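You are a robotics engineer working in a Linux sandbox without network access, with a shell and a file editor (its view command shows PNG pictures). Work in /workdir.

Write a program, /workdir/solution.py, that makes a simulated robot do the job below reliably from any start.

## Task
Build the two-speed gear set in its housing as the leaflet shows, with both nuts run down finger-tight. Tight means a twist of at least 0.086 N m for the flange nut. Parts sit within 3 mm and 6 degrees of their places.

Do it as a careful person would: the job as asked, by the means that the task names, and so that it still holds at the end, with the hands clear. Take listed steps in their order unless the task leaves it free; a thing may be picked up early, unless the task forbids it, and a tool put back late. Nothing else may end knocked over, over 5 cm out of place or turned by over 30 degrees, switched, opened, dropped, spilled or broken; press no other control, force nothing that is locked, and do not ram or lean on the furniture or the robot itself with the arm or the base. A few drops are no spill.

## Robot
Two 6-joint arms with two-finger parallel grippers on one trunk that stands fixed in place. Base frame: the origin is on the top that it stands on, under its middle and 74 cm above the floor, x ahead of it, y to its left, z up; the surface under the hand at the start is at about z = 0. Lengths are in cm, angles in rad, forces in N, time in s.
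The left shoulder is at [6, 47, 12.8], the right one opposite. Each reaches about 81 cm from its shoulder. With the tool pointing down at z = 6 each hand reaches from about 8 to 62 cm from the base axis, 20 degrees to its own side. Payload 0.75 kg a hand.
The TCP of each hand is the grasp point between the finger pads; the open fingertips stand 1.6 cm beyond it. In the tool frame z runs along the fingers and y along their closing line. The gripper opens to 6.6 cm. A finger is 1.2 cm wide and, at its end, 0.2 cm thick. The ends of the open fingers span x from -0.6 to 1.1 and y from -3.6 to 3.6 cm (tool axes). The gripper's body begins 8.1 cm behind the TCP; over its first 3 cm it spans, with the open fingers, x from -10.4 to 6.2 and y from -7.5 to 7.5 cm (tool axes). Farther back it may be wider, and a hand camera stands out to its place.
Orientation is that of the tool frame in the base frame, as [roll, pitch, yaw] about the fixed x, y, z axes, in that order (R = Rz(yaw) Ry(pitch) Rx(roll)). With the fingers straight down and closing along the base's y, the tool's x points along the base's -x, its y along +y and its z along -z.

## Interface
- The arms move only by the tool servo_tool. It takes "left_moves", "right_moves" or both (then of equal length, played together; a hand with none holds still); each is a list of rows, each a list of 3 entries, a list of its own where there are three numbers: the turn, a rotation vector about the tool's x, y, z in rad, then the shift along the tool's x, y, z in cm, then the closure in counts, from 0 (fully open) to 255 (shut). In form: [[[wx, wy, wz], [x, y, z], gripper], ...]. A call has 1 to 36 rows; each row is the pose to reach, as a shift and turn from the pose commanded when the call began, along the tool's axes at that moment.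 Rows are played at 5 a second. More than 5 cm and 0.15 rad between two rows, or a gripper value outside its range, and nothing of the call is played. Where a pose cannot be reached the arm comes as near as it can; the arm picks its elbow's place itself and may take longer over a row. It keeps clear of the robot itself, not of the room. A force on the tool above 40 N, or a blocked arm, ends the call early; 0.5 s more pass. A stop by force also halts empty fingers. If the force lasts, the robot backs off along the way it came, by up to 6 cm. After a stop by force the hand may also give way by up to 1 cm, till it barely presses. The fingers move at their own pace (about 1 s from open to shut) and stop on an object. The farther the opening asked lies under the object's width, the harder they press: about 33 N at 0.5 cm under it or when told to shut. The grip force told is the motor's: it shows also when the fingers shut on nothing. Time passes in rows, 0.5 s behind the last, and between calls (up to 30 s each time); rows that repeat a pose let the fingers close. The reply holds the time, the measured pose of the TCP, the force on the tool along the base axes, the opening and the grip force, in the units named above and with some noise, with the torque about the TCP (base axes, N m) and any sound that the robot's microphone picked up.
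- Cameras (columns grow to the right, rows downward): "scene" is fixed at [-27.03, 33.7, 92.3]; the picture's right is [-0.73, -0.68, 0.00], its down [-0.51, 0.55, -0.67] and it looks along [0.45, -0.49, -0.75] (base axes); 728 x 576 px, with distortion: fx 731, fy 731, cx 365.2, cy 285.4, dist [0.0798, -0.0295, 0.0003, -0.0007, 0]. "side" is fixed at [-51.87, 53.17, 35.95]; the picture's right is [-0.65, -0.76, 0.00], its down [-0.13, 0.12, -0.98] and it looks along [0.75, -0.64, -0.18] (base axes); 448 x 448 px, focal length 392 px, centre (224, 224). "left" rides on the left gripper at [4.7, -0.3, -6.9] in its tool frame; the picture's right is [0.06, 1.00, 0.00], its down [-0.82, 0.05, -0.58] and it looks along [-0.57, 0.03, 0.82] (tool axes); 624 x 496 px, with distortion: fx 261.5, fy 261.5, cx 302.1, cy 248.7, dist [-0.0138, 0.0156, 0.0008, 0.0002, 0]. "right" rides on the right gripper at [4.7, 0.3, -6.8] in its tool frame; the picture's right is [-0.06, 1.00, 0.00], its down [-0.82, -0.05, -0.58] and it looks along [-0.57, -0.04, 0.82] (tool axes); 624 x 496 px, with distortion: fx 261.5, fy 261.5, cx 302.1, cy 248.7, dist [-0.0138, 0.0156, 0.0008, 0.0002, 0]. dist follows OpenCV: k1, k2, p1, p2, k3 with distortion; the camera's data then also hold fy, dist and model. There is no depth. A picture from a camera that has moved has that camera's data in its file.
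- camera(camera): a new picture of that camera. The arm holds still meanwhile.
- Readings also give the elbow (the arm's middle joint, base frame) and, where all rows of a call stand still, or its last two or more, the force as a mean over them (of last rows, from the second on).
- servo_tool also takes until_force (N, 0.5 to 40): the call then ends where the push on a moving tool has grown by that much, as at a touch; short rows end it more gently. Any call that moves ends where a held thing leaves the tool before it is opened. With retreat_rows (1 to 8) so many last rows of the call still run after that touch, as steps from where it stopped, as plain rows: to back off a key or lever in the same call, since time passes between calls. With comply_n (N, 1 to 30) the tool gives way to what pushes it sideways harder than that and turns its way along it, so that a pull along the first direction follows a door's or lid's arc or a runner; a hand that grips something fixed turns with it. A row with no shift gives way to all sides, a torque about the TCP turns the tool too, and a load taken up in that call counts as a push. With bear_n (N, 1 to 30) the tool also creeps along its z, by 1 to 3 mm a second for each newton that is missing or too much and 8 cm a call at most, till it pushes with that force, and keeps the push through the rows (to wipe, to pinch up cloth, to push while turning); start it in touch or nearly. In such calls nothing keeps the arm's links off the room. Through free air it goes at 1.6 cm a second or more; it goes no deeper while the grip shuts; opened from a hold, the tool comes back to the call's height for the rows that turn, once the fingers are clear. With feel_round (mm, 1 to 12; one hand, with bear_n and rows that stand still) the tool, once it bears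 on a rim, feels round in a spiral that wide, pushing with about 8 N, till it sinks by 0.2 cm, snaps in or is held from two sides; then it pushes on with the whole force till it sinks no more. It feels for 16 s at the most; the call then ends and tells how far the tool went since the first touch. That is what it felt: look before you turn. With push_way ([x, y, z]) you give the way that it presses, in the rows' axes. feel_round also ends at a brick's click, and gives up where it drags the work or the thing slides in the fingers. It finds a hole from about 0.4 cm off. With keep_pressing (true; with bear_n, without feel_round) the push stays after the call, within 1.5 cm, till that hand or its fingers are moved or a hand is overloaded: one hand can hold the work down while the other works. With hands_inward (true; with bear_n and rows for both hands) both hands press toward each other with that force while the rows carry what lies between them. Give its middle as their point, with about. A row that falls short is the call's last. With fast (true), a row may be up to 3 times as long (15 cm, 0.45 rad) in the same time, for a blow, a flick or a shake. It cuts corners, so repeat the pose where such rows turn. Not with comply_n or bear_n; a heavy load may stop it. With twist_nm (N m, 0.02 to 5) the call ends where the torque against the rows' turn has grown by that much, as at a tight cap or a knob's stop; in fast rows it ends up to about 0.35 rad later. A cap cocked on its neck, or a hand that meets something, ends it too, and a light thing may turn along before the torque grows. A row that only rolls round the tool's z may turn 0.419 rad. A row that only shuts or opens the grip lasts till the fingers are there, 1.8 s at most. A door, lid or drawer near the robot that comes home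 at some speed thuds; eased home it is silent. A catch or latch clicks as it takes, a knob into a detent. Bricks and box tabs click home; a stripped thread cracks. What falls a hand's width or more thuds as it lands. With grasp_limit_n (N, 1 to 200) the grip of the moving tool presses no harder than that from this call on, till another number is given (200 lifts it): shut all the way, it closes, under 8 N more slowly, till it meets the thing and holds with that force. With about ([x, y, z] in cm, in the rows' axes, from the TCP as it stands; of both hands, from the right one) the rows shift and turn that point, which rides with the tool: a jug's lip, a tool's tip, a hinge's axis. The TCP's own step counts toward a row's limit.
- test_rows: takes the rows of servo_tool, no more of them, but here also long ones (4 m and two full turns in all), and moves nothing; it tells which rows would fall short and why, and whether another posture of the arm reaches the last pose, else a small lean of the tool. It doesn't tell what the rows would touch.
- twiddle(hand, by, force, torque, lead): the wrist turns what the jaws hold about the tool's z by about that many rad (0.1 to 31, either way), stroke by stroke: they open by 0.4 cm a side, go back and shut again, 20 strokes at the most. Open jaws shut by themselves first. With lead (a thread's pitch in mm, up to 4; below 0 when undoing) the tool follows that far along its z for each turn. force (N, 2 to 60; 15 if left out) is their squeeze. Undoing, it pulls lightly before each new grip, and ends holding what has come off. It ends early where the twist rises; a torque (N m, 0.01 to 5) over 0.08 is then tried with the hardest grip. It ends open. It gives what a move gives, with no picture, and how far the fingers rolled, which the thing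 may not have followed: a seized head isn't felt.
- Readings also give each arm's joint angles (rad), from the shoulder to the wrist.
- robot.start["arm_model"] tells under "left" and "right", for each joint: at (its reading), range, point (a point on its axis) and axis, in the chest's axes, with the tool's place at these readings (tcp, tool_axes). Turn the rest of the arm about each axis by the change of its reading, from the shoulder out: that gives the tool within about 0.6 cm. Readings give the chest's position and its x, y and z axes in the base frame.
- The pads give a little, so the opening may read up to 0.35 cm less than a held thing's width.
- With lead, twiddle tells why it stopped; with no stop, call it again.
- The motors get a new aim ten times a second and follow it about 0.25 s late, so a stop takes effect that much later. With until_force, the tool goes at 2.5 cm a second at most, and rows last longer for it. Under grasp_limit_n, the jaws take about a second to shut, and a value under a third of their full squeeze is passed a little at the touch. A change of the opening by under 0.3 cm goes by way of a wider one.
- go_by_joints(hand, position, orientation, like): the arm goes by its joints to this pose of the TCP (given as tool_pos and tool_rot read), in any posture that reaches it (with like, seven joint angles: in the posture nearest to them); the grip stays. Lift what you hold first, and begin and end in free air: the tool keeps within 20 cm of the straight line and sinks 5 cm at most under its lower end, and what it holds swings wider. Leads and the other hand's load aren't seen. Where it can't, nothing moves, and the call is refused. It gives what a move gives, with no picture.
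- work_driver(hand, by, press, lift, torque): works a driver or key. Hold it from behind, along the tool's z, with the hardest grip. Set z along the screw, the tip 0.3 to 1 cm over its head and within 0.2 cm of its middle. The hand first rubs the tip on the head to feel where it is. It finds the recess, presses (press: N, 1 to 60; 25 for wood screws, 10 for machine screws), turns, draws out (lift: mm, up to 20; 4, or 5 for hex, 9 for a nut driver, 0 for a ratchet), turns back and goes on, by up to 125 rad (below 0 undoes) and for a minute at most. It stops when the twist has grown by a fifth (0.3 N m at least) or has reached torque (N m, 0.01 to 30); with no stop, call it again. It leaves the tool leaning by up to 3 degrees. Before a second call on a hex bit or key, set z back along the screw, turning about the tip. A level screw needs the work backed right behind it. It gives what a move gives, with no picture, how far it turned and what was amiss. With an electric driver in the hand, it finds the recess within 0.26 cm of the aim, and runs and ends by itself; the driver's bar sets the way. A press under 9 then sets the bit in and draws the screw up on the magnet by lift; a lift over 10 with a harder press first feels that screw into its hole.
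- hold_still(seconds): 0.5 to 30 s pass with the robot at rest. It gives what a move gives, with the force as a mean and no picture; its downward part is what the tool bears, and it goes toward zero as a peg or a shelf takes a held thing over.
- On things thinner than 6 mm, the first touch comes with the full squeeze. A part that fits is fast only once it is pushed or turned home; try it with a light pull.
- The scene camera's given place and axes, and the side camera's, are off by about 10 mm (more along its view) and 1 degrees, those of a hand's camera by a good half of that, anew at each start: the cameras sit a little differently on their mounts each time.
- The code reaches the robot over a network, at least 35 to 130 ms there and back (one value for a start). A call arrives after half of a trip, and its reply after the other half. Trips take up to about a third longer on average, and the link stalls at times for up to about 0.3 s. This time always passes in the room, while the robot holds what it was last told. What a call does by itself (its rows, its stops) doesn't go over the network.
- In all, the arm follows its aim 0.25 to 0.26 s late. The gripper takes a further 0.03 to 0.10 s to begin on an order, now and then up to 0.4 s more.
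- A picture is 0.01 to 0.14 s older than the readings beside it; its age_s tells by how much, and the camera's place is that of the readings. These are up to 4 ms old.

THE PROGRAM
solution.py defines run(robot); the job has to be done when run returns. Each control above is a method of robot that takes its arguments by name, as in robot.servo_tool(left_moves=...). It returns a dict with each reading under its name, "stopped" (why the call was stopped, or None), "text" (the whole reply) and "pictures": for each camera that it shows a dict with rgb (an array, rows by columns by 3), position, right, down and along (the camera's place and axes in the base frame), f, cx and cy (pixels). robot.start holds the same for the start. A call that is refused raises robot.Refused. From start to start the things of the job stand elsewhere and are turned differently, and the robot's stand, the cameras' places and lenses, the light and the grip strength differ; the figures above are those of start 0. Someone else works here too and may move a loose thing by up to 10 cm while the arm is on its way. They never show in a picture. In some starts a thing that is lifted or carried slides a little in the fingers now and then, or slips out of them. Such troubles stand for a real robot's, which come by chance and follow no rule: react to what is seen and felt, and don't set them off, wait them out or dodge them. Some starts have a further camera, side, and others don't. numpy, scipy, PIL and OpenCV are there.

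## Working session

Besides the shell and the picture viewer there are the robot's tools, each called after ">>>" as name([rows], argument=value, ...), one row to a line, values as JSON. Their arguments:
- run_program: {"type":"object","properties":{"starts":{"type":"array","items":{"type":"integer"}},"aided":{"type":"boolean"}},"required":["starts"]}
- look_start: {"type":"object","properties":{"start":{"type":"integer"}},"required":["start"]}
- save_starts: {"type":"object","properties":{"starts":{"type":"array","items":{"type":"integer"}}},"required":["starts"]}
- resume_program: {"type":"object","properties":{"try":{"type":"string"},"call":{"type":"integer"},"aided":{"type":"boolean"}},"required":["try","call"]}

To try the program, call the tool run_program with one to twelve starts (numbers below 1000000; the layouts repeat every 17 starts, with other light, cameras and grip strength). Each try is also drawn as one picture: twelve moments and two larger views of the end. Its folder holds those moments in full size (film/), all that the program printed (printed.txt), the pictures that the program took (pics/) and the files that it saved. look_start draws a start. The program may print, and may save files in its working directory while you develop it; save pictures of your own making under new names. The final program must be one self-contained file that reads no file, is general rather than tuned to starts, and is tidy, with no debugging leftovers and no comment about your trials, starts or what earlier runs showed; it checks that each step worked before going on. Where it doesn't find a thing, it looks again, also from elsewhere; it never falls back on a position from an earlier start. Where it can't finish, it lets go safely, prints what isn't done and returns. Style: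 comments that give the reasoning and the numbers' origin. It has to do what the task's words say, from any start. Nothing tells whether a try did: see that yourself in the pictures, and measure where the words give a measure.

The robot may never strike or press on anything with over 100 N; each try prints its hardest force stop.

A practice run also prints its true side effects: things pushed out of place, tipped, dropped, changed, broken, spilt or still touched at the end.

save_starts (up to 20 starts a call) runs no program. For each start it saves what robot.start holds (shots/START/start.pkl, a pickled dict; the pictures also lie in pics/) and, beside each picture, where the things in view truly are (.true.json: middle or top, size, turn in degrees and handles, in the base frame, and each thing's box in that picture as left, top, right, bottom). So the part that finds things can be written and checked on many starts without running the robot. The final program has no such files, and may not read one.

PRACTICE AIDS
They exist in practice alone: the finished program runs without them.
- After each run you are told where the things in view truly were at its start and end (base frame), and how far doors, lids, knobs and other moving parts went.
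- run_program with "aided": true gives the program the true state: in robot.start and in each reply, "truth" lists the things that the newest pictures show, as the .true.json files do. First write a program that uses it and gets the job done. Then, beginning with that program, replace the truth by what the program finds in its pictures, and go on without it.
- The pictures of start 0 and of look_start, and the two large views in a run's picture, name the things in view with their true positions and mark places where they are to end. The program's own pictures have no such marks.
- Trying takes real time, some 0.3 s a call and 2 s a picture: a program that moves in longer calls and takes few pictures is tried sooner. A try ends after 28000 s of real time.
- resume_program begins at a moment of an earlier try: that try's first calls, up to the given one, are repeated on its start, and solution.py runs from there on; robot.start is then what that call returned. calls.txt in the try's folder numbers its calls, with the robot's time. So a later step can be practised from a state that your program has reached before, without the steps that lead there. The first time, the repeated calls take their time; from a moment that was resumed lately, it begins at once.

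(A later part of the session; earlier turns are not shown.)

```bash
cd /workdir && cat src/a_geom.py src/b_shape.py src/c_parts.py
```

```text
import itertools
from collections import namedtuple

import cv2
import numpy as np
from scipy.optimize import least_squares
from scipy.spatial.transform import Rotation

# ---------------------------------------------------------------------------
# Poses: 4 x 4 matrices (or stacks of them), in cm and rad
# ---------------------------------------------------------------------------

norm, inv, PI = np.linalg.norm, np.linalg.inv, np.pi
X, Y, Z = range(3)
UP = np.array([0.0, 0.0, 1.0])


class Trouble(Exception):
    """A step did not work out; the message says what was seen."""


def shift(x=0.0, y=0.0, z=0.0):
    m = np.eye(4)
    m[:3, 3] = x, y, z
    return m


def about(axis, angle):
    i, j = (axis + 1) % 3, (axis + 2) % 3
    m = np.zeros(np.shape(angle) + (4, 4)) + np.eye(4)
    m[..., i, i] = m[..., j, j] = np.cos(angle)
    m[..., j, i], m[..., i, j] = np.sin(angle), -np.sin(angle)
    return m


def turn(vector):
    m = np.eye(4)
    m[:3, :3] = cv2.Rodrigues(np.array(vector, float))[0]
    return m


def step(six):
    """The move [shift, rotation vector] as a pose."""
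    return shift(*six[:3]) @ turn(six[3:])


def between(a, b):
    """The move, in a's axes, that takes pose a to pose b."""
    m = inv(a) @ b
    turns = Rotation.from_matrix(m[..., :3, :3].reshape(-1, 3, 3)).as_rotvec()
    return np.concatenate([m[..., :3, 3], turns.reshape(m.shape[:-2] + (3,))], -1)


def restate(pose):
    """The matrix that rewrites a small move of the outer frame in the axes of pose."""
    back = pose[:3, :3].T
    return np.block([[back, back @ np.cross(np.eye(3), pose[:3, 3]).T], [np.zeros((3, 3)), back]])


def carry(pose, points):
    turned = np.asarray(points, float) @ np.swapaxes(pose[..., :3, :3], -1, -2)
    return turned + (pose[:3, 3] if pose.ndim == 2 else pose[..., None, :3, 3])


def yaw_of(pose):
    return np.arctan2(pose[1, 0] - pose[0, 1], pose[0, 0] + pose[1, 1])


def tilt_of(pose):
    return np.arccos(np.clip(pose[2, 2], -1, 1))


def apart(a, b):
    """Distance between two poses as seen from above."""
    return norm(a[:2, 3] - b[:2, 3])


def wrap(angle, period=2 * PI):
    return (angle + period / 2) % period - period / 2


def unit(v):
    return v / np.maximum(norm(v, axis=-1, keepdims=True), 1e-9)


def doubt(side, height, tilt, yaw, pivot=0.0):
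    """Covariance of a pose from standard deviations; it tilts about the height pivot."""
    to_foot = restate(shift(z=-pivot))
    return to_foot @ np.diag(np.square([side, side, height, tilt, tilt, yaw])) @ to_foot.T


# ---------------------------------------------------------------------------
# Shapes: every part is a stack of flat outlines drawn out along its z
# ---------------------------------------------------------------------------

def circle(radius, x=0.0, y=0.0, corners=48):
    a = (np.arange(corners) + 0.5) * 2 * PI / corners
    return np.c_[x + radius * np.cos(a), y + radius * np.sin(a)]


def hexagon(flats, x=0.0, y=0.0):
    """A flat faces along x."""
    return circle(flats / np.sqrt(3), x, y, 6)


def box(x0, x1, y0, y1, radius=0.01):
    a = np.linspace(0, PI / 2, 7)
    middles = [(x1 - radius, y1 - radius), (x0 + radius, y1 - radius),
               (x0 + radius, y0 + radius), (x1 - radius, y0 + radius)]
    return np.vstack([m + radius * np.c_[np.cos(a + k * PI / 2), np.sin(a + k * PI / 2)]
                      for k, m in enumerate(middles)])


def along(outline, count):
    """Evenly spread points of a closed outline, and its directions there."""
    sides = np.roll(outline, -1, 0) - outline
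    ends = np.r_[0, np.cumsum(norm(sides, axis=1))]
    at = (np.arange(count) + 0.5) * ends[-1] / count
    i = np.searchsorted(ends, at) - 1
    return outline[i] + unit(sides[i]) * (at - ends[i])[:, None], unit(sides[i])


class Slab:
    """An outline with holes, between two heights."""
    CELL = 0.025

    def __init__(self, outline, z0, z1, holes=()):
        self.outline = outline
        self.low, self.high = np.r_[outline.min(0), z0], np.r_[outline.max(0), z1]
        size = (self.high - self.low)[:2]
        self.filled = np.zeros((size[::-1] / self.CELL).astype(int) + 2, np.uint8)
        for line, value in [(outline, 1)] + [(hole, 0) for hole in holes]:
            cells = np.rint((line - self.low[:2]) / self.CELL).astype(np.int32)
            cv2.fillPoly(self.filled, [cells], value)
        # As an obstacle it is a box, its corners rounded to give the area of its hull.
        hull = cv2.contourArea(cv2.convexHull(outline.astype(np.float32)))
        self.corner = min(np.sqrt(max(size.prod() - hull, 0) / (4 - PI)), size.min() / 2)

    def blocks(self, points, eye):
        ray = eye - points
        ray[ray == 0] = 1e-9
        a, b = (self.low - points) / ray, (self.high - points) / ray
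        # The first millimetre of a ray is left out, or edges would hide themselves.
        enter = np.maximum(np.minimum(a, b).max(1), 0.1 / norm(ray, axis=1))
        leave = np.minimum(np.maximum(a, b).min(1), 1)
        hit = enter < leave
        if hit.any():
            t = np.linspace(enter[hit], leave[hit], 12)[..., None]
            cells = np.rint((points[hit] + t * ray[hit] - self.low) / self.CELL).astype(int)
            hit[hit] = self.filled[cells[..., 1], cells[..., 0]].any(0)
        return hit

    def distance(self, points):
        """Everything under the slab counts as solid too."""
        out = np.maximum(self.low - points, points - self.high)[..., :2] + self.corner
        side = norm(np.maximum(out, 0), axis=-1) + np.minimum(out.max(-1), 0) - self.corner
        return np.maximum(side, points[..., 2] - self.high[2])


NEAR, FAR, ROUND = 1, -1, 0


class Shape:
    """Slabs, and those edges of them that show in a picture. The origin is at the foot.

    face: the height at which most edges lie; fold: how often it repeats in a turn (0: round).
    """

    def __init__(self, face=0.0, fold=1):
        self.face, self.fold = face, fold
        self.slabs, self.walls = [], []
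        self.points, self.ways, self.sides = np.zeros((0, 3)), np.zeros((0, 3)), np.zeros(0)
        self.radius = self.height = 0.0

    def slab(self, outline, z0, z1, *holes):
        self.slabs.append(Slab(outline, z0, z1, holes))
        self.radius = max(self.radius, norm(outline, axis=1).max())
        self.height = max(self.height, z1)

    def edge(self, points, ways, side=ROUND):
        self.points = np.vstack([self.points, points])
        self.ways = np.vstack([self.ways, np.broadcast_to(ways, points.shape)])
        self.sides = np.r_[self.sides, np.full(len(points), side)]

    def line(self, a, b, count):
        self.edge(np.linspace(a, b, count + 4)[2:-2], unit(np.subtract(b, a)))

    def rim(self, outline, z, count, side=ROUND, keep=None):
        """A level edge with the material on its left; side tells which half shows well."""
        points, ways = along(outline, count)
        kept = keep(*points.T) if keep else slice(None)
        self.edge(np.insert(points[kept], 2, z, 1), np.insert(ways[kept], 2, 0, 1), side)

    def wall(self, outline, z0, z1, count):
        """A convex upright wall: its two outermost lines depend on the viewer."""
        self.walls.append((outline, np.linspace(z0, z1, count + 2)[1:-1]))

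    def edges(self, eye):
        """Points and directions of the edges that show from eye."""
        outs = np.cross(self.ways, UP)
        facing = ((eye - self.points) * outs).sum(1) * self.sides >= 0
        points, ways, outs = [self.points[facing]], [self.ways[facing]], [outs[facing]]
        for outline, heights in self.walls:
            rays = (outline - eye[:2]) @ [1, 1j]
            bearing = np.angle(rays * rays.mean().conjugate())
            for i in (bearing.argmin(), bearing.argmax()) if np.ptp(bearing) < 2 else ():
                repeat = np.ones((len(heights), 1))
                points.append(np.c_[repeat * outline[i], heights])
                ways.append(repeat * UP)
                outs.append(repeat * np.r_[unit(outline[i] - outline.mean(0)), 0])
        points, ways = np.vstack(points), np.vstack(ways)
        shown = ~self.hides(points + 0.05 * np.vstack(outs), eye)
        return points[shown], ways[shown]

    def hides(self, points, eye):
        hidden = np.zeros(len(points), bool)
        for slab in self.slabs:
            hidden |= slab.blocks(points, eye)
        return hidden


# ---------------------------------------------------------------------------
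# The parts. All sizes are measured in close pictures of the hand cameras.
# ---------------------------------------------------------------------------

# Axes of the gear set in the housing, whose x runs from the input to the output shaft.
INPUT, OUTPUT, RAIL_AT = (-2.06, 0.0), (2.06, 0.0), (5.48, -3.4)
STUDS = (-7.8, 0.0), (7.8, 0.0)
DECK, BOSS_TOP, PILLAR_TOP, STUD_TOP = 2.4, 5.55, 8.53, 10.48


def housing_shape():
    s = Shape(face=0.92)
    base, block = box(-12.5, 12.5, -6.6, 6.6), box(-9.6, 9.6, -4.98, 3.6, 1.19)
    s.slab(base * 0.995, 0, 0.92)
    s.rim(base, 0.92, 160, FAR)
    s.rim(base, 0.15, 160, NEAR)
    s.slab(block, 0.92, DECK)
    s.rim(block, DECK, 140)
    for at in itertools.product((-11.4, 11.4), (-5.5, 5.5)):
        s.slab(hexagon(1.1, *at), 0.92, 1.42)
        s.rim(hexagon(1.1, *at), 1.42, 12)
    for at in (INPUT, OUTPUT):
        s.rim(circle(1.68, *at), DECK - 0.06, 36)
    for at in STUDS:
        pillar, stud = circle(1.05, *at), circle(0.48, *at)
        s.slab(box(at[0] - 0.3, at[0] + 0.3, 0, 2.6), DECK, 4.4)
        s.slab(circle(1.35, *at), DECK, 4.8)
        s.slab(pillar, DECK, PILLAR_TOP)
        s.rim(pillar, PILLAR_TOP, 24)
        s.wall(pillar, 6.1, PILLAR_TOP, 6)
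        s.slab(stud, PILLAR_TOP, STUD_TOP)
        s.rim(stud, PILLAR_TOP, 16, NEAR)
        s.wall(stud, PILLAR_TOP, STUD_TOP, 8)
        s.rim(circle(0.41, *at), STUD_TOP, 16, FAR)
    boss = circle(0.97, *RAIL_AT)
    s.slab(boss, DECK, BOSS_TOP)
    s.rim(boss, BOSS_TOP, 24)
    s.wall(boss, DECK, BOSS_TOP, 6)
    s.rim(circle(0.42, *RAIL_AT), BOSS_TOP - 0.04, 16)
    return s


def rack_shape():
    s = Shape(face=1.8, fold=2)
    block, ears = box(-1.8, 1.8, -6.8, 6.8, 0.3), box(-1.2, 1.2, -9, 9)
    s.slab(block, 0, 1.8)
    s.rim(block, 1.8, 100)
    s.rim(block, 0.0, 100, NEAR)
    s.slab(ears, 0, 0.3)
    s.rim(ears, 0.3, 120, keep=lambda x, y: abs(y) > 7)
    for y in (-8, 8):
        s.rim(circle(0.45, 0, y), 0.55, 16)
    return s


def bearing_shape():
    s = Shape(face=1.0, fold=0)
    s.slab(circle(1.6), 0, 0.95, circle(0.6))
    s.rim(circle(1.58), 0.85, 48, FAR)
    s.rim(circle(1.55), 0.05, 32, NEAR)
    s.rim(circle(1.32), 1.05, 48)
    s.rim(circle(0.91), 1.05, 36)
    s.rim(circle(0.6)[::-1], 0.95, 24)
    return s


def gear_shape(teeth, root, tip, bore):
    s = Shape(face=1.3, fold=np.gcd(teeth, 6 if len(bore) == 6 else 0))
    flank = np.array([(root, 0.2), ((root + tip) / 2, 0.19), (tip, 0.07)])
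    tooth = np.r_[flank * [1, -1], flank[::-1]] @ [1, 1j]
    ring = np.outer(np.exp(2j * PI * np.arange(teeth) / teeth), tooth).ravel()
    outline = np.c_[ring.real, ring.imag]
    s.slab(outline, 0.1, 1.3, bore)
    s.slab(circle(1.1), 0, 1.4, bore)
    for z, side in (1.3, ROUND), (0.1, NEAR):
        s.rim(outline, z, 11 * teeth, side, keep=lambda x, y: np.hypot(x, y) > root + 0.2)
    s.rim(bore[::-1], 1.37, 30)
    return s


def sleeve_shape():
    s = Shape(face=2.0, fold=0)
    s.slab(circle(1.08), 0, 2, circle(0.79))
    s.rim(circle(1.08), 1.96, 48)
    s.rim(circle(0.79)[::-1], 1.96, 36)
    s.rim(circle(1.08), 0.06, 48, NEAR)
    s.wall(circle(1.08), 0, 2, 8)
    return s


def collar_shape():
    s = Shape(face=2.0, fold=0)
    for radius, z0, z1 in (1.6, 0, 0.55), (1.2, 0, 2), (1.6, 1.45, 1.95):
        s.slab(circle(radius), z0, z1, circle(0.71))
    s.rim(circle(1.59), 1.93, 60)
    s.rim(circle(0.71)[::-1], 1.9, 36)
    for z in 0.08, 0.52, 1.48:
        s.rim(circle(1.59), z, 24, NEAR)
    return s


def nut_shape():
    s = Shape(face=1.0, fold=6)
    s.slab(circle(1.03), 0, 0.2, circle(0.5))
    s.slab(hexagon(1.72), 0, 1, circle(0.5))
    s.rim(hexagon(1.72), 1.0, 48)
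    s.rim(circle(0.5)[::-1], 1.0, 30)
    s.rim(circle(1.03), 0.05, 30, NEAR)
    return s


def shaft_shape(body, fold):
    s = Shape(face=8.2, fold=fold)
    journal, shoulder = circle(0.58), circle(0.98)
    for outline, z0, z1 in (journal, 0, 8.1), (shoulder, 1, 1.5), (body, 1.5, 6.3):
        s.slab(outline, z0, z1)
    s.rim(journal, 0.12, 16, NEAR)
    s.rim(shoulder, 1.02, 24, NEAR)
    s.rim(shoulder, 1.5, 40)
    s.rim(body, 1.5, 24, NEAR)
    s.wall(body, 1.5, 6.3, 16)
    s.wall(journal, 6.4, 8.1, 8)
    s.rim(journal, 8.06, 24)
    s.rim(circle(0.44), 8.2, 16)
    for corner in body[:fold]:
        s.line([*corner, 1.5], [*corner, 6.3], 16)
    return s


def rail_shape():
    s = Shape(face=6.8, fold=0)
    s.slab(circle(0.39), 0, 6.72)
    s.wall(circle(0.39), 0.1, 6.7, 26)
    s.rim(circle(0.39), 0.1, 16, NEAR)
    s.rim(circle(0.39), 6.72, 24, FAR)
    s.rim(circle(0.34), 6.75, 20, NEAR)
    return s


def fork_shape():
    """The origin is under the boss, and the prongs point along -x."""
    s = Shape(face=0.6)
    half = np.array([(-0.6, 0.68), (-3.1, 1.02), (-4.01, 1.85), (-5.58, 1.85), (-5.58, 1.5),
                     (-5.13, 1.28), (-4.31, 1.28), (-3.57, 0.55)])
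    blade, boss = np.r_[half, half[::-1] * [1, -1]], circle(0.98)
    s.slab(blade, 0, 0.6)
    s.rim(blade, 0.6, 130, keep=lambda x, y: x < -0.9)
    s.rim(blade, 0.02, 130, NEAR, keep=lambda x, y: x < -0.9)
    s.slab(boss, 0, 2.4, circle(0.43))
    s.rim(boss, 2.38, 36)
    s.rim(boss, 0.02, 36, NEAR, keep=lambda x, y: x > -0.6)
    s.wall(boss, 0.5, 2.4, 8)
    s.rim(circle(0.43)[::-1], 2.33, 20)
    return s


def plate_shape():
    s = Shape(face=1.0)
    bar, tab = box(-9.17, 9.17, -2.27, 2.27, 1.2), box(4.28, 6.68, -4.6, -1.4, 0.8)
    holes = [circle(0.53, *at) for at in STUDS] + [circle(0.47, *RAIL_AT)]
    pockets = [circle(1.66, *at) for at in (INPUT, OUTPUT)]
    bores = [circle(0.99, *at) for at in (INPUT, OUTPUT)]
    s.slab(bar, 0, 0.5, *holes, *bores)
    s.slab(bar, 0.5, 1, *holes, *pockets)
    s.slab(tab, 0, 1, *holes)
    for z, side in (1.0, FAR), (0.0, NEAR):
        s.rim(bar, z, 150, side, keep=lambda x, y: (y > 0) | (abs(x - 5.48) > 1.3))
        s.rim(tab, z, 40, side, keep=lambda x, y: y < -2.4)
    for hole in holes:
        s.rim(hole[::-1], 0.93, 20)
    for pocket, bore in zip(pockets, bores):
        s.rim(pocket[::-1], 0.95, 36)
        s.rim(bore[::-1], 0.5, 24)
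        s.rim(bore[::-1], 0.0, 24, NEAR)
    return s


def post_shape(*steps):
    s = Shape()
    for radius, height in steps:
        s.slab(circle(radius), 0, height)
    return s


def kind(shape, name, colour, patch, width=0.0, grip_height=0.0, grips=24, first_grip=0.0):
    """Add what tells a part from the others, and how it is held.

    patch: points of its face that have its colour. The fingertips take it at grip_height,
    where it is that wide, from one of so many evenly spread headings.
    """
    shape.name, shape.colour, shape.patch = name, colour, np.insert(patch, 2, shape.face, 1)
    shape.width, shape.grip_height = width, grip_height
    shape.headings = first_grip + np.arange(grips) * 2 * PI / grips
    return shape


SMALL, LARGE = (12, 1.26, 1.88), (18, 2.08, 2.71)
HOUSING = housing_shape()
RACK = kind(rack_shape(), "shaft rack", "bright", box(-1.4, 1.4, -6.3, 6.3, 1.3))
BEARING = kind(bearing_shape(), "ball bearing", "red", circle(1.14), 3.2, 0.42)
INPUT_SHAFT = kind(shaft_shape(hexagon(1.28), 6), "input shaft", "dark", circle(0.2), 1.16, 6.5)
OUTPUT_SHAFT = kind(shaft_shape(circle(0.685), 0), "output shaft", "bright", circle(0.2), 1.16, 6.5)
SMALL_DRIVE = kind(gear_shape(*SMALL, hexagon(1.47)), "small drive gear", "dark",
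                   circle(1.05), 3.76, 0.3, 12)
SMALL_DRIVEN = kind(gear_shape(*SMALL, circle(0.72)), "small driven gear", "bright",
                    circle(1.05), 3.76, 0.3, 12)
LARGE_DRIVE = kind(gear_shape(*LARGE, hexagon(1.47)), "large drive gear", "dark",
                   circle(1.6), 5.4, 0.4, 18)
LARGE_DRIVEN = kind(gear_shape(*LARGE, circle(0.72)), "large driven gear", "bright",
                    circle(1.6), 5.4, 0.4, 18)
GEARS = SMALL_DRIVE, SMALL_DRIVEN, LARGE_DRIVE, LARGE_DRIVEN
SLEEVE = kind(sleeve_shape(), "spacer sleeve", "bronze", circle(0.97), 2.2, 0.9)
COLLAR = kind(collar_shape(), "shift collar", "bright", circle(1.15), 3.2, 1.2)
FORK = kind(fork_shape(), "shift fork", "bronze", box(-3.2, -1.5, -0.4, 0.4, 0.3), 1.98, 1.0)
RAIL = kind(rail_shape(), "shift rail", "bright", circle(0.15), 0.78, 5.6)
PLATE = kind(plate_shape(), "bearing plate", "dark", box(-6, 6, -1.95, 1.95, 1.9), 4.6, 0.3, 2)
NUT = kind(nut_shape(), "flange nut", "bright", circle(0.7), 1.72, 0.35, 6, PI / 6)
# The robot's own camera post and the feet of its arms, with some room to spare.
POST, ARM_FOOT = post_shape((5.5, 8), (4, 90)), post_shape((10, 2), (7, 17))


class Thing:
    def __init__(self, shape, pose, rack=None):
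        self.shape, self.pose, self.rack = shape, pose, rack
```

```bash
cd /workdir && cat src/d_view.py src/e_arm.py
```

```text
# ---------------------------------------------------------------------------
# Pictures: a shape is found by laying its edges over the edges of the picture
# ---------------------------------------------------------------------------

# share: the part of the edges in view that were found; count: how many were in view;
# weight: the inverse covariance that the picture alone gives the pose.
Fit = namedtuple("Fit", "pose share count weight")


def sample(image, pixels, how=cv2.INTER_LINEAR):
    return cv2.remap(image, pixels.astype(np.float32), None, how)


class View:
    """A picture, the pose of its camera, and the known things that may hide others."""

    def __init__(self, picture, things=()):
        self.focal = np.array([picture["f"], picture.get("fy", picture["f"])])
        self.centre = np.array([picture["cx"], picture["cy"]])
        self.lens = np.array(picture.get("dist", np.zeros(5)), float)
        self.pose = shift(*picture["position"])
        axes = np.array([picture["right"], picture["down"], picture["along"]]).T
        self.pose[:3, :3] = Rotation.from_matrix(axes).as_matrix()
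        self.things = list(things)
        self.image = cv2.GaussianBlur(np.asarray(picture["rgb"], np.float32), (0, 0), 0.7)
        self.slope_x = cv2.Scharr(self.image, -1, 1, 0, scale=1 / 32)
        self.slope_y = cv2.Scharr(self.image, -1, 0, 1, scale=1 / 32)
        self.grain = np.median(norm(self.slope_x[::3, ::3], axis=2))
        self.free = np.zeros(self.image.shape[:2], np.uint8)
        self.free[4:-4, 4:-4] = 1

    def pixels(self, points):
        seen = carry(inv(self.pose), points)
        depth = np.maximum(seen[..., 2], 0.3)
        x, y = np.clip(seen[..., 0] / depth, -20, 20), np.clip(seen[..., 1] / depth, -20, 20)
        k1, k2, p1, p2, k3 = self.lens
        r = np.minimum(x * x + y * y, 3)
        bend = 1 + r * (k1 + r * (k2 + r * k3))
        bent = np.stack([x * bend + 2 * p1 * x * y + p2 * (r + 2 * x * x),
                         y * bend + 2 * p2 * x * y + p1 * (r + 2 * y * y)], -1)
        return bent * self.focal + self.centre

    def cover(self, corners, margin=4):
        """Leave out what lies behind the convex body with these corners."""
        hull = cv2.convexHull(np.rint(self.pixels(corners)).astype(np.int32))
        cv2.fillConvexPoly(self.free, hull, 0)
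        cv2.polylines(self.free, [hull], True, 0, 2 * margin)

    def shows(self, points, but=None):
        """Which points are in sight; the thing of shape and pose `but` hides none."""
        if not len(points):
            return np.zeros(0, bool)
        shown = sample(self.free, self.pixels(points)[None], cv2.INTER_NEAREST)[0] > 0
        for thing in self.things:
            if not (but and thing.shape is but[0] and apart(thing.pose, but[1]) < 2):
                local = inv(thing.pose)
                shown[shown] = ~thing.shape.hides(carry(local, points[shown]),
                                                  (local @ self.pose)[:3, 3])
        return shown

    def tints(self, points, but=None):
        """Colours of those points in sight, as logarithms: green, red and blue over green."""
        points = points[self.shows(points, but)]
        if not len(points):
            return np.full((1, 3), np.nan)
        red, green, blue = np.log(sample(self.image, self.pixels(points)[None])[0] + 3).T
        return np.c_[green, red - green, blue - green]

    def edges(self, shape, pose):
        points, ways = shape.edges((inv(pose) @ self.pose)[:3, 3])
        shown = self.shows(carry(pose, points), (shape, pose))
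        return points[shown], ways[shown]

    def project(self, pose, points, ways):
        """Pixels of edge points, the normals there, and how far moves of pose shift them."""
        pixels = self.pixels(carry(pose, points))
        tangents = unit(self.pixels(carry(pose, points + 0.02 * ways)) - pixels)
        normals = np.c_[tangents[:, 1], -tangents[:, 0]]
        relative = inv(self.pose) @ pose
        seen = carry(relative, points)
        pull = normals * self.focal / seen[:, 2:]
        pull = np.c_[pull, -(pull * seen[:, :2]).sum(1) / seen[:, 2]] @ relative[:3, :3]
        return pixels, normals, np.c_[pull, np.cross(points, pull)]

    def slopes(self, pixels, normals):
        """Colour change across and along each edge, for a row of pixels to each normal."""
        gx = sample(self.slope_x, pixels, cv2.INTER_CUBIC)
        gy = sample(self.slope_y, pixels, cv2.INTER_CUBIC)
        nx, ny = normals[:, 0, None, None], normals[:, 1, None, None]
        return norm(gx * nx + gy * ny, axis=2), norm(gy * nx - gx * ny, axis=2)

    def match(self, pixels, normals, reach):
        """How far off the likeliest edge lies along each normal, and how much it counts."""
        offsets = np.arange(-reach - 1, reach + 1.01, 0.5)
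        across, lengthwise = self.slopes(pixels[:, None] + normals[:, None] * offsets[:, None],
                                         normals)
        inner = across[:, 1:-1]
        peak = ((inner >= across[:, :-2]) & (inner > across[:, 2:])
                & (inner > 1.5 * lengthwise[:, 1:-1]) & (inner > 3 * self.grain + 0.5))
        merit = peak * np.sqrt(inner) * np.exp(-(offsets[1:-1] / reach) ** 2)
        row, best = np.arange(len(pixels)), merit.argmax(1) + 1
        before, top, after = (across[row, best + k] for k in (-1, 0, 1))
        summit = 0.25 * (after - before) / np.maximum(2 * top - before - after, 1e-6)
        found = peak.any(1)
        return found * (offsets[best] + summit), found * top / (top + 8 * self.grain + 3)

    def fit(self, shape, pose, spread, reaches=(5, 3, 2, 1.5), expected=None):
        """Robust least squares from pose on; expected and spread are what is known before."""
        expected = pose if expected is None else expected
        prior = inv(spread)
        for reach in reaches:
            points, ways = self.edges(shape, pose)
            if len(points) < 8:
                return Fit(expected, 0.0, 0, np.zeros((6, 6)))
            pixels, normals, moves = self.project(pose, points, ways)
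            moves[:, 5] *= shape.fold > 0
            gaps, trust = self.match(pixels, normals, reach)
            change = np.zeros(6)
            for _ in range(4):
                # An edge is good to half a pixel; those that disagree fade out.
                weights = trust / 0.5 ** 2 / (1 + ((gaps - moves @ change) * 4 / reach) ** 2)
                weight = moves.T @ (moves * weights[:, None])
                pull = moves.T @ (weights * gaps) + prior @ between(pose, expected)
                change = np.linalg.solve(weight + prior, pull)
            pose = pose @ step(change)
        share = np.mean((trust > 0) & (abs(gaps - moves @ change) < 1))
        return Fit(pose, share, len(points), weight)

    def slide(self, shape, pose, reach):
        """Move the shape by up to reach pixels to where it lies best: (merit, pose)."""
        points, ways = self.edges(shape, pose)
        if len(points) < 8:
            return 0.0, pose
        every = len(points) // 120 + 1
        pixels, normals, _ = self.project(pose, points[::every], ways[::every])
        row = np.arange(-reach, reach + 1, 2.0)
        offsets = np.stack(np.meshgrid(row, row), -1).reshape(-1, 2)
        across, lengthwise = self.slopes(pixels[:, None] + offsets, normals)
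        merit = (np.maximum(across - lengthwise, 0) / (across + 8)).mean(0)
        ray = carry(inv(self.pose) @ pose, points.mean(0))
        moved = ray / ray[2] + np.r_[offsets[merit.argmax()] / self.focal, 0]
        swing = turn(np.cross(unit(ray), unit(moved)))
        return merit.max(), self.pose @ swing @ inv(self.pose) @ pose

    def hunt(self, shape, pose, spread, tries, reach):
        """A fit from afar: it starts from the best of many poses drawn from the spread."""
        draws = np.random.default_rng(0).multivariate_normal(np.zeros(6), spread, tries)
        draws[0] = 0
        starts = sorted((self.slide(shape, pose @ step(draw), reach) for draw in draws),
                        key=lambda start: -start[0])
        fits = [self.fit(shape, start, spread, (8, 6, 4, 3, 2, 1.5)[2 * (reach < 16):], pose)
                for _, start in starts[:4]]
        return max([self.fit(shape, pose, spread)] + fits, key=lambda fit: fit.share)


class Plan:
    """A picture redrawn as seen from above, true for things at one height."""

    def __init__(self, view, middle, reach, height, cell):
        self.view, self.cell, self.height = view, cell, height
        row = np.arange(-reach, reach, cell)
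        self.corner = np.asarray(middle[:2]) + row[0]
        x, y = np.meshgrid(middle[0] + row, middle[1] + row)
        pixels = view.pixels(np.dstack([x, y, np.full_like(x, height)]))
        blur = 0.4 * cell * view.focal[0] / norm(view.pose[:3, 3] - [*middle[:2], height])
        image = sample(cv2.GaussianBlur(view.image, (0, 0), blur), pixels)
        image -= cv2.GaussianBlur(image, (0, 0), 2.5)  # soft shadows are no edges
        gx, gy = (cv2.Scharr(image, -1, *order, scale=1 / 32) for order in ((1, 0), (0, 1)))
        # Doubling the angle of the slope makes dark-on-light and light-on-dark alike.
        field = np.dstack([(gx * gx - gy * gy).sum(2), 2 * (gx * gy).sum(2)])
        free = sample(view.free, pixels, cv2.INTER_NEAREST)
        field *= (free / ((gx * gx + gy * gy).sum(2) + (2 * view.grain + 2) ** 2))[..., None]
        self.field = field

    def find(self, shape, count, yaws=None):
        """The best few places of an upright shape: (merit, pose)."""
        level = abs(shape.points[:, 2] - shape.face) < 0.15
        points, ways = (a[level, :2] @ [1, 1j] for a in (shape.points, shape.ways))
        half = int(abs(points).max() / self.cell) + 2
        if yaws is None:
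            period = 2 * PI / shape.fold if shape.fold else 1e-3
            yaws = np.linspace(0, period, int(period * half / 1.5) + 1, endpoint=False)
        best, turned = np.zeros((2,) + self.field.shape[:2], np.float32)
        padded = np.pad(self.field, ((half, half), (half, half), (0, 0)))
        for yaw in yaws:
            at, doubled = points * np.exp(1j * yaw) / self.cell, -(ways * np.exp(1j * yaw)) ** 2
            stamp = np.zeros((2 * half + 1, 2 * half + 1, 2), np.float32)
            cells = tuple(np.rint([at.imag + half, at.real + half]).astype(int))
            np.add.at(stamp, cells, np.c_[doubled.real, doubled.imag] / len(points))
            merit = cv2.matchTemplate(padded, stamp, cv2.TM_CCORR)
            turned[merit > best] = yaw
            best = np.maximum(best, merit)
        found = []
        for _ in range(count):
            _, merit, _, (i, j) = cv2.minMaxLoc(best)
            place = shift(*self.corner + self.cell * np.array([i, j]), self.height - shape.face)
            found.append((merit, place @ about(Z, turned[j, i])))
            cv2.circle(best, (i, j), half // 2, 0, -1)
        return found


# ---------------------------------------------------------------------------
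# The arms
# ---------------------------------------------------------------------------

# From the task's text and robot.start["arm_model"]: waist, shoulder, elbow and a wrist of
# three joints whose axes meet. The upper arm is cranked against the shoulder's zero.
SHOULDERS = {"left": np.array([6, 47, 12.8]), "right": np.array([6, -47, 12.8])}
UPPER_ARM, FOREARM, HAND, CRANK = 30.585, 30.0, 19.975, 0.19595
JOINT_AXES = Z, Y, Y, Z, Y, Z
DOWN = about(Y, PI)
# Joint ranges less a margin; elbow and wrist also keep away from their straight postures.
LOWEST = np.array([-2.9, -1.6, 0.55, -2.9, 0.3, -2.9])
HIGHEST = np.array([2.9, 1.15, 2.95, 2.9, 2.1, 2.9])
# Measured between aims and readings: a joint stops short by its friction (rad), the more so
# under load, and yields to that load (both in rad per N m).
FRICTION = np.array([4.8, 3.4, 4.6, 1.7, 1.6, 5.2]) * 1e-3
BINDING = np.array([0, 1.12, 0.77, 1, 1, 0]) * 1e-3
YIELD = np.array([0, 2.35, 2.5, 4.5, 2.4, 0]) * 1e-3
# Play behind the motors, which no reading shows (rad).
PLAY = np.array([1, 1, 1.5, 3, 3, 4]) * 1e-3
# The end of a finger in the tool frame, from the task's text and the hand's own pictures.
FULL_OPEN, TIP_X, TIP_Z = 6.6, 0.2, 1.7


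def links(side, joints):
    """The frames of the six joints and of the tool."""
    angles = joints + [0, CRANK, -CRANK, 0, 0, 0]
    frame, frames = shift(*SHOULDERS[side]), []
    for j, length in enumerate((0, UPPER_ARM, FOREARM, 0, 0, HAND)):
        frames.append(frame @ about(JOINT_AXES[j], angles[..., j]))
        frame = frames[-1] @ shift(z=length)
    return frames + [frame]


def posture(side, tool):
    """Joint angles for a tool pose, elbow up; out of reach the elbow comes out straight."""
    wrist = tool[..., :3, 3] - HAND * tool[..., :3, 2] - SHOULDERS[side]
    span = np.clip(norm(wrist, axis=-1), 1, UPPER_ARM + FOREARM - 1e-6)
    waist = np.arctan2(wrist[..., 1], wrist[..., 0])
    shoulder = (np.arctan2(norm(wrist[..., :2], axis=-1), wrist[..., 2])
                - np.arccos((UPPER_ARM ** 2 + span ** 2 - FOREARM ** 2) / (2 * UPPER_ARM * span)))
    elbow = np.arccos((span ** 2 - UPPER_ARM ** 2 - FOREARM ** 2) / (2 * UPPER_ARM * FOREARM))
    rest = about(Y, -shoulder - elbow) @ about(Z, -waist) @ tool
    return np.stack([waist, shoulder - CRANK, elbow + CRANK,
                     np.arctan2(rest[..., 1, 2], rest[..., 0, 2]),
                     np.arccos(np.clip(rest[..., 2, 2], -1, 1)),
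                     np.arctan2(rest[..., 2, 1], -rest[..., 2, 0])], -1)


def gravity(side, joints):
    """Torque of the arm's weight on each joint (N m), for rough masses of its three limbs."""
    frames = links(side, joints)
    torques = np.zeros(np.shape(joints))
    for k, kg, middle in (1, 0.93, [-1.2, 0, 20.7]), (2, 0.85, [0, 0, 18.2]), (5, 0.9, [-0.8, 0, 10]):
        for j in range(k + 1):
            lever = (frames[k] @ [*middle, 1])[..., :3] - frames[j][..., :3, 3]
            twist = np.cross(lever, -0.0981 * kg * UP)
            torques[..., j] += (twist * frames[j][..., :3, JOINT_AXES[j]]).sum(-1)
    return torques


def finger_edges():
    """The outline of the open fingers as their own camera sees it."""
    s = Shape()
    for side in (-1, 1):
        y = side * FULL_OPEN / 2
        s.line([-0.157, y, TIP_Z], [0.834, y, TIP_Z], 10)
        s.line([-0.157, y, TIP_Z], [-1.243, y + side * 0.306, TIP_Z - 3], 20)
        s.line([0.834, y + side * 0.182, TIP_Z], [1.236, y + side * 1.062, TIP_Z - 2], 20)
    return s


def finger_corners(opening, side, backs):
    """The corners of a finger's cross-sections, so far back from its tip."""
    return np.array([(x, side * (opening / 2 + y), TIP_Z - back) for back in backs
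                     for x in (-0.16 - 0.36 * back, 0.83 + 0.2 * back + 0.25 * max(back - 1.5, 0))
                     for y in (0.1 * back, 0.18 + 0.44 * back - 0.15 * max(back - 3, 0))])


def hand_points(opening):
    """Points on the hand's surface: fingers, body, camera and the camera's bracket."""
    sections = np.vstack([finger_corners(opening, side, np.arange(0, 7.1, 0.7))
                          for side in (-1, 1)]).reshape(-1, 2, 2, 3)
    points = [np.linspace(sections[:, 0], sections[:, 1], 4).reshape(-1, 3)]
    for x0, x1, y, z in (-2.5, 2.5, 7.5, -7.3), (3, 6.5, 1.5, -6.3), (-10.5, -4, 2.5, -9.3):
        points.append(list(itertools.product(np.linspace(x0, x1, 4), np.linspace(-y, y, int(y) + 2),
                                             (z, z - 4))))
    return np.vstack(points)


def eased(rows):
    """The parts of a way that is so many full rows long, with short rows at both ends."""
    count = np.arange(1, int(rows + min(rows, 1)) + 3)
    lengths = np.minimum(np.minimum(count, count[::-1]), 3)
    return np.cumsum(lengths) / lengths.sum()


class Arm:
    """One arm. It is told true poses and makes up for what its readings get wrong."""

    # Expected size of the joints' zero errors, their bending per N m, and the camera's seat.
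    TRIM_SPREAD = np.r_[[0.04] * 6, 1e-6, 0.002, 0.002, 0.01, 0.01, 0.01, [0.5] * 3, [0.01] * 3]

    def __init__(self, robot, side):
        self.robot, self.side = robot, side
        self.trim = np.zeros(18)
        self.sightings = []
        self.slack = np.eye(4)
        self.opening = FULL_OPEN
        self.read(robot.hold_still(seconds=0.5))
        self.lose_aim()
        view = View(robot.camera(camera=side)["pictures"][side])
        self.told_mount = inv(links(side, self.joints)[-1]) @ view.pose
        self.fingers = self.view = self.table_tint = None
        self.held = self.hold = None

    def read(self, reply):
        tool = shift(*reply[self.side + "_tool_pos"])
        tool[:3, :3] = Rotation.from_euler("xyz", reply[self.side + "_tool_rot"]).as_matrix()
        self.joints = posture(self.side, tool)
        self.width = reply[self.side + "_grip_width"]
        self.twist = reply[self.side + "_wrist_torque"][2]

    def true_tool(self, joints, trim):
        bent = joints + trim[..., :6] + trim[..., 6:12] * gravity(self.side, joints)
        return links(self.side, bent)[-1]

    @property
    def tool(self):
        return self.true_tool(self.joints, self.trim) @ self.slack

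    @property
    def mount(self):
        return self.told_mount @ step(self.trim[12:])

    def joints_for(self, tool):
        """The readings at which the tool is truly at that pose."""
        joints = posture(self.side, tool @ inv(self.slack)) - self.trim[:6]
        return joints - self.trim[6:12] * gravity(self.side, joints)

    def margin(self, tool):
        """How far (rad) the joints stay inside their ranges at that pose."""
        joints = self.joints_for(tool)
        return np.minimum(joints - LOWEST, HIGHEST - joints).min(-1)

    def leaned(self, tool, pivot):
        """That pose, its fingers raised away from the shoulder if it is out of reach."""
        outward = pivot - SHOULDERS[self.side]
        facing = shift(*pivot) @ about(Z, np.arctan2(outward[1], outward[0]))
        poses = facing @ about(Y, -np.arange(0, 1.0, 0.03)) @ inv(facing) @ tool
        return poses[np.argmax(self.joints_for(poses)[:, 2] > LOWEST[2])]

    def spread(self, pose, play=PLAY):
        """Covariance that loose joints give the apparent pose of a thing at rest."""
        frames = links(self.side, self.joints)
        moves = np.array([restate(inv(frames[j]) @ pose)[:, 3 + JOINT_AXES[j]] * play[j]
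                          for j in range(6)])
        return moves.T @ moves + doubt(0.02, 0.02, 0.001, 0.001)

    def aim_for(self, joints, drag=0.0):
        """The aim that brings the joints there; drag is the way each is turning, from -1 to 1."""
        load = gravity(self.side, joints)
        return joints + (FRICTION + BINDING * abs(load)) * drag - YIELD * load

    def lose_aim(self):
        """Rows are relative to an aim that cannot be read, so it has to be guessed."""
        self.aim, self.aim_gain = self.aim_for(self.joints), 1.0

    def play(self, aims, **options):
        """Send joint aims as rows, and tell whether they were all played."""
        closure = round(255 * np.clip(1 - self.opening / FULL_OPEN, 0, 1))
        while aims:
            poses = links(self.side, np.array([self.aim] + aims[:36]))[-1]
            shifts, turns = norm(between(poses[:-1], poses[1:]).reshape(-1, 2, 3), axis=2).T
            # A call stays under half a turn, where a rotation vector would jump.
            count = max(np.searchsorted(np.cumsum(turns), 3.0), 1)
            rows = [[move[3:].tolist(), move[:3].tolist(), closure]
                    for move in between(poses[0], poses[1:count + 1])]
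            reply = self.robot.servo_tool(**{self.side + "_moves": rows}, **options,
                                          fast=bool(shifts.max() > 4.9 or turns.max() > 0.148))
            self.read(reply)
            self.aim, aims = aims[count - 1].copy(), aims[count:]
            if reply["stopped"] or "out of reach" in reply["text"]:
                self.lose_aim()
                if "commanded pose is now the measured one" in reply["text"]:
                    self.aim = self.joints.copy()
                return False
        return True

    def line(self, start, end, pace):
        """Poses on the straight way, eased at both ends; pace is the longest row in cm."""
        # The hand must spin the way that its last joint allows, not the shortest way.
        change = posture(self.side, end) - posture(self.side, start)
        spin = change[5] - change[0]
        move = between(start, end @ about(Z, -spin))
        rows = max(norm(move[:3]) / pace, (norm(move[3:]) + abs(spin)) * 20 / pace)
        return [start @ step(move * part) @ about(Z, spin * part) for part in eased(rows)]

    def move(self, *poses, pace=5.0, **how):
        return self.follow([pose for start, end in zip((self.tool,) + poses, poses)
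                            for pose in self.line(start, end, pace)], **how)

    def follow(self, way, touching=False, rest=0):
        """One row to each pose, every joint aimed ahead by its friction and its sag."""
        aims, last, drag = [], self.joints, 0.0
        for joints in self.joints_for(np.array(way)):
            drag = np.clip(drag + (joints - last) / 0.0007, -1, 1)
            aims.append(self.aim_for(joints, drag))
            last = joints
        played = self.play(aims + aims[-1:] * rest)
        if played and not touching:
            # In free air, what is left of the way shows the error of the guessed aim.
            self.aim += self.aim_gain * (self.joints - last)
            self.aim_gain = max(self.aim_gain / (1 + self.aim_gain), 0.2)
        return played

    def roll(self, angle, pace, **options):
        """Turn the last joint alone, pace rad to a row."""
        return self.play([self.aim + np.eye(6)[5] * angle * part for part in eased(abs(angle) / pace)],
                         **options)

    def grip(self, opening):
        self.opening = opening
        self.play([self.aim_for(self.joints)])

    def holds(self):
        """The pads give, so the opening reads up to 0.35 cm under the part's width."""
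        return -0.4 < self.width - self.held.shape.width < 0.3

    def check_hold(self):
        if not self.holds():
            raise Trouble(f"the {self.held.shape.name} is not in the fingers")

    def look(self, things=()):
        view = View(self.robot.camera(camera=self.side)["pictures"][self.side], things)
        self.joints = posture(self.side, view.pose @ inv(self.told_mount))
        self.slack = np.eye(4)
        view.pose = self.tool @ self.mount
        if self.fingers is None and self.width > FULL_OPEN - 0.05:
            self.find_fingers(view)
        for side, backs in itertools.product((-1, 1), ((0, 1.5), (1.5, 3), (3, 7))):
            view.cover(carry(self.tool, finger_corners(self.width, side, backs)))
        return view

    def find_fingers(self, view):
        """The fingertips in the picture tell how the camera sits on the hand."""
        to_tool = restate(inv(self.mount))
        spread = to_tool @ np.diag(self.TRIM_SPREAD[12:] ** 2) @ to_tool.T
        fit = view.hunt(finger_edges(), self.tool, spread, 16, 40)
        if fit.share > 0.8:
            self.fingers = inv(view.pose) @ fit.pose, fit.weight
            self.trim[12:] = between(self.told_mount, inv(fit.pose) @ view.pose)
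            view.pose = self.tool @ self.mount

    def note(self, view, fit):
        """Keep a sighting of the housing for the calibration."""
        weight = inv(self.spread(fit.pose) + inv(fit.weight + 1e-3 * np.eye(6)))
        self.sightings.append((self.joints, inv(view.pose) @ fit.pose, np.linalg.cholesky(weight)))

    def misfit(self, trim, housing):
        """Weighted disagreement of the sightings with a trim and a housing pose."""
        errors = [trim / self.TRIM_SPREAD]
        mount = self.told_mount @ step(trim[12:])
        if self.fingers:
            seen, weight = self.fingers
            weight = inv(inv(weight + 1e-3 * np.eye(6)) + doubt(0.02, 0.05, 0.02, 0.003, TIP_Z))
            errors.append(between(seen, inv(mount)) @ np.linalg.cholesky(weight))
        if self.sightings:
            joints, seen, roots = map(np.array, zip(*self.sightings))
            off = between(seen, inv(self.true_tool(joints, trim) @ mount) @ housing)
            off = np.einsum("ni,nij->nj", off, roots)
            errors.append((off / (1 + (off ** 2).sum(1, keepdims=True) / 30) ** 0.25).ravel())
        return np.concatenate(errors)
```

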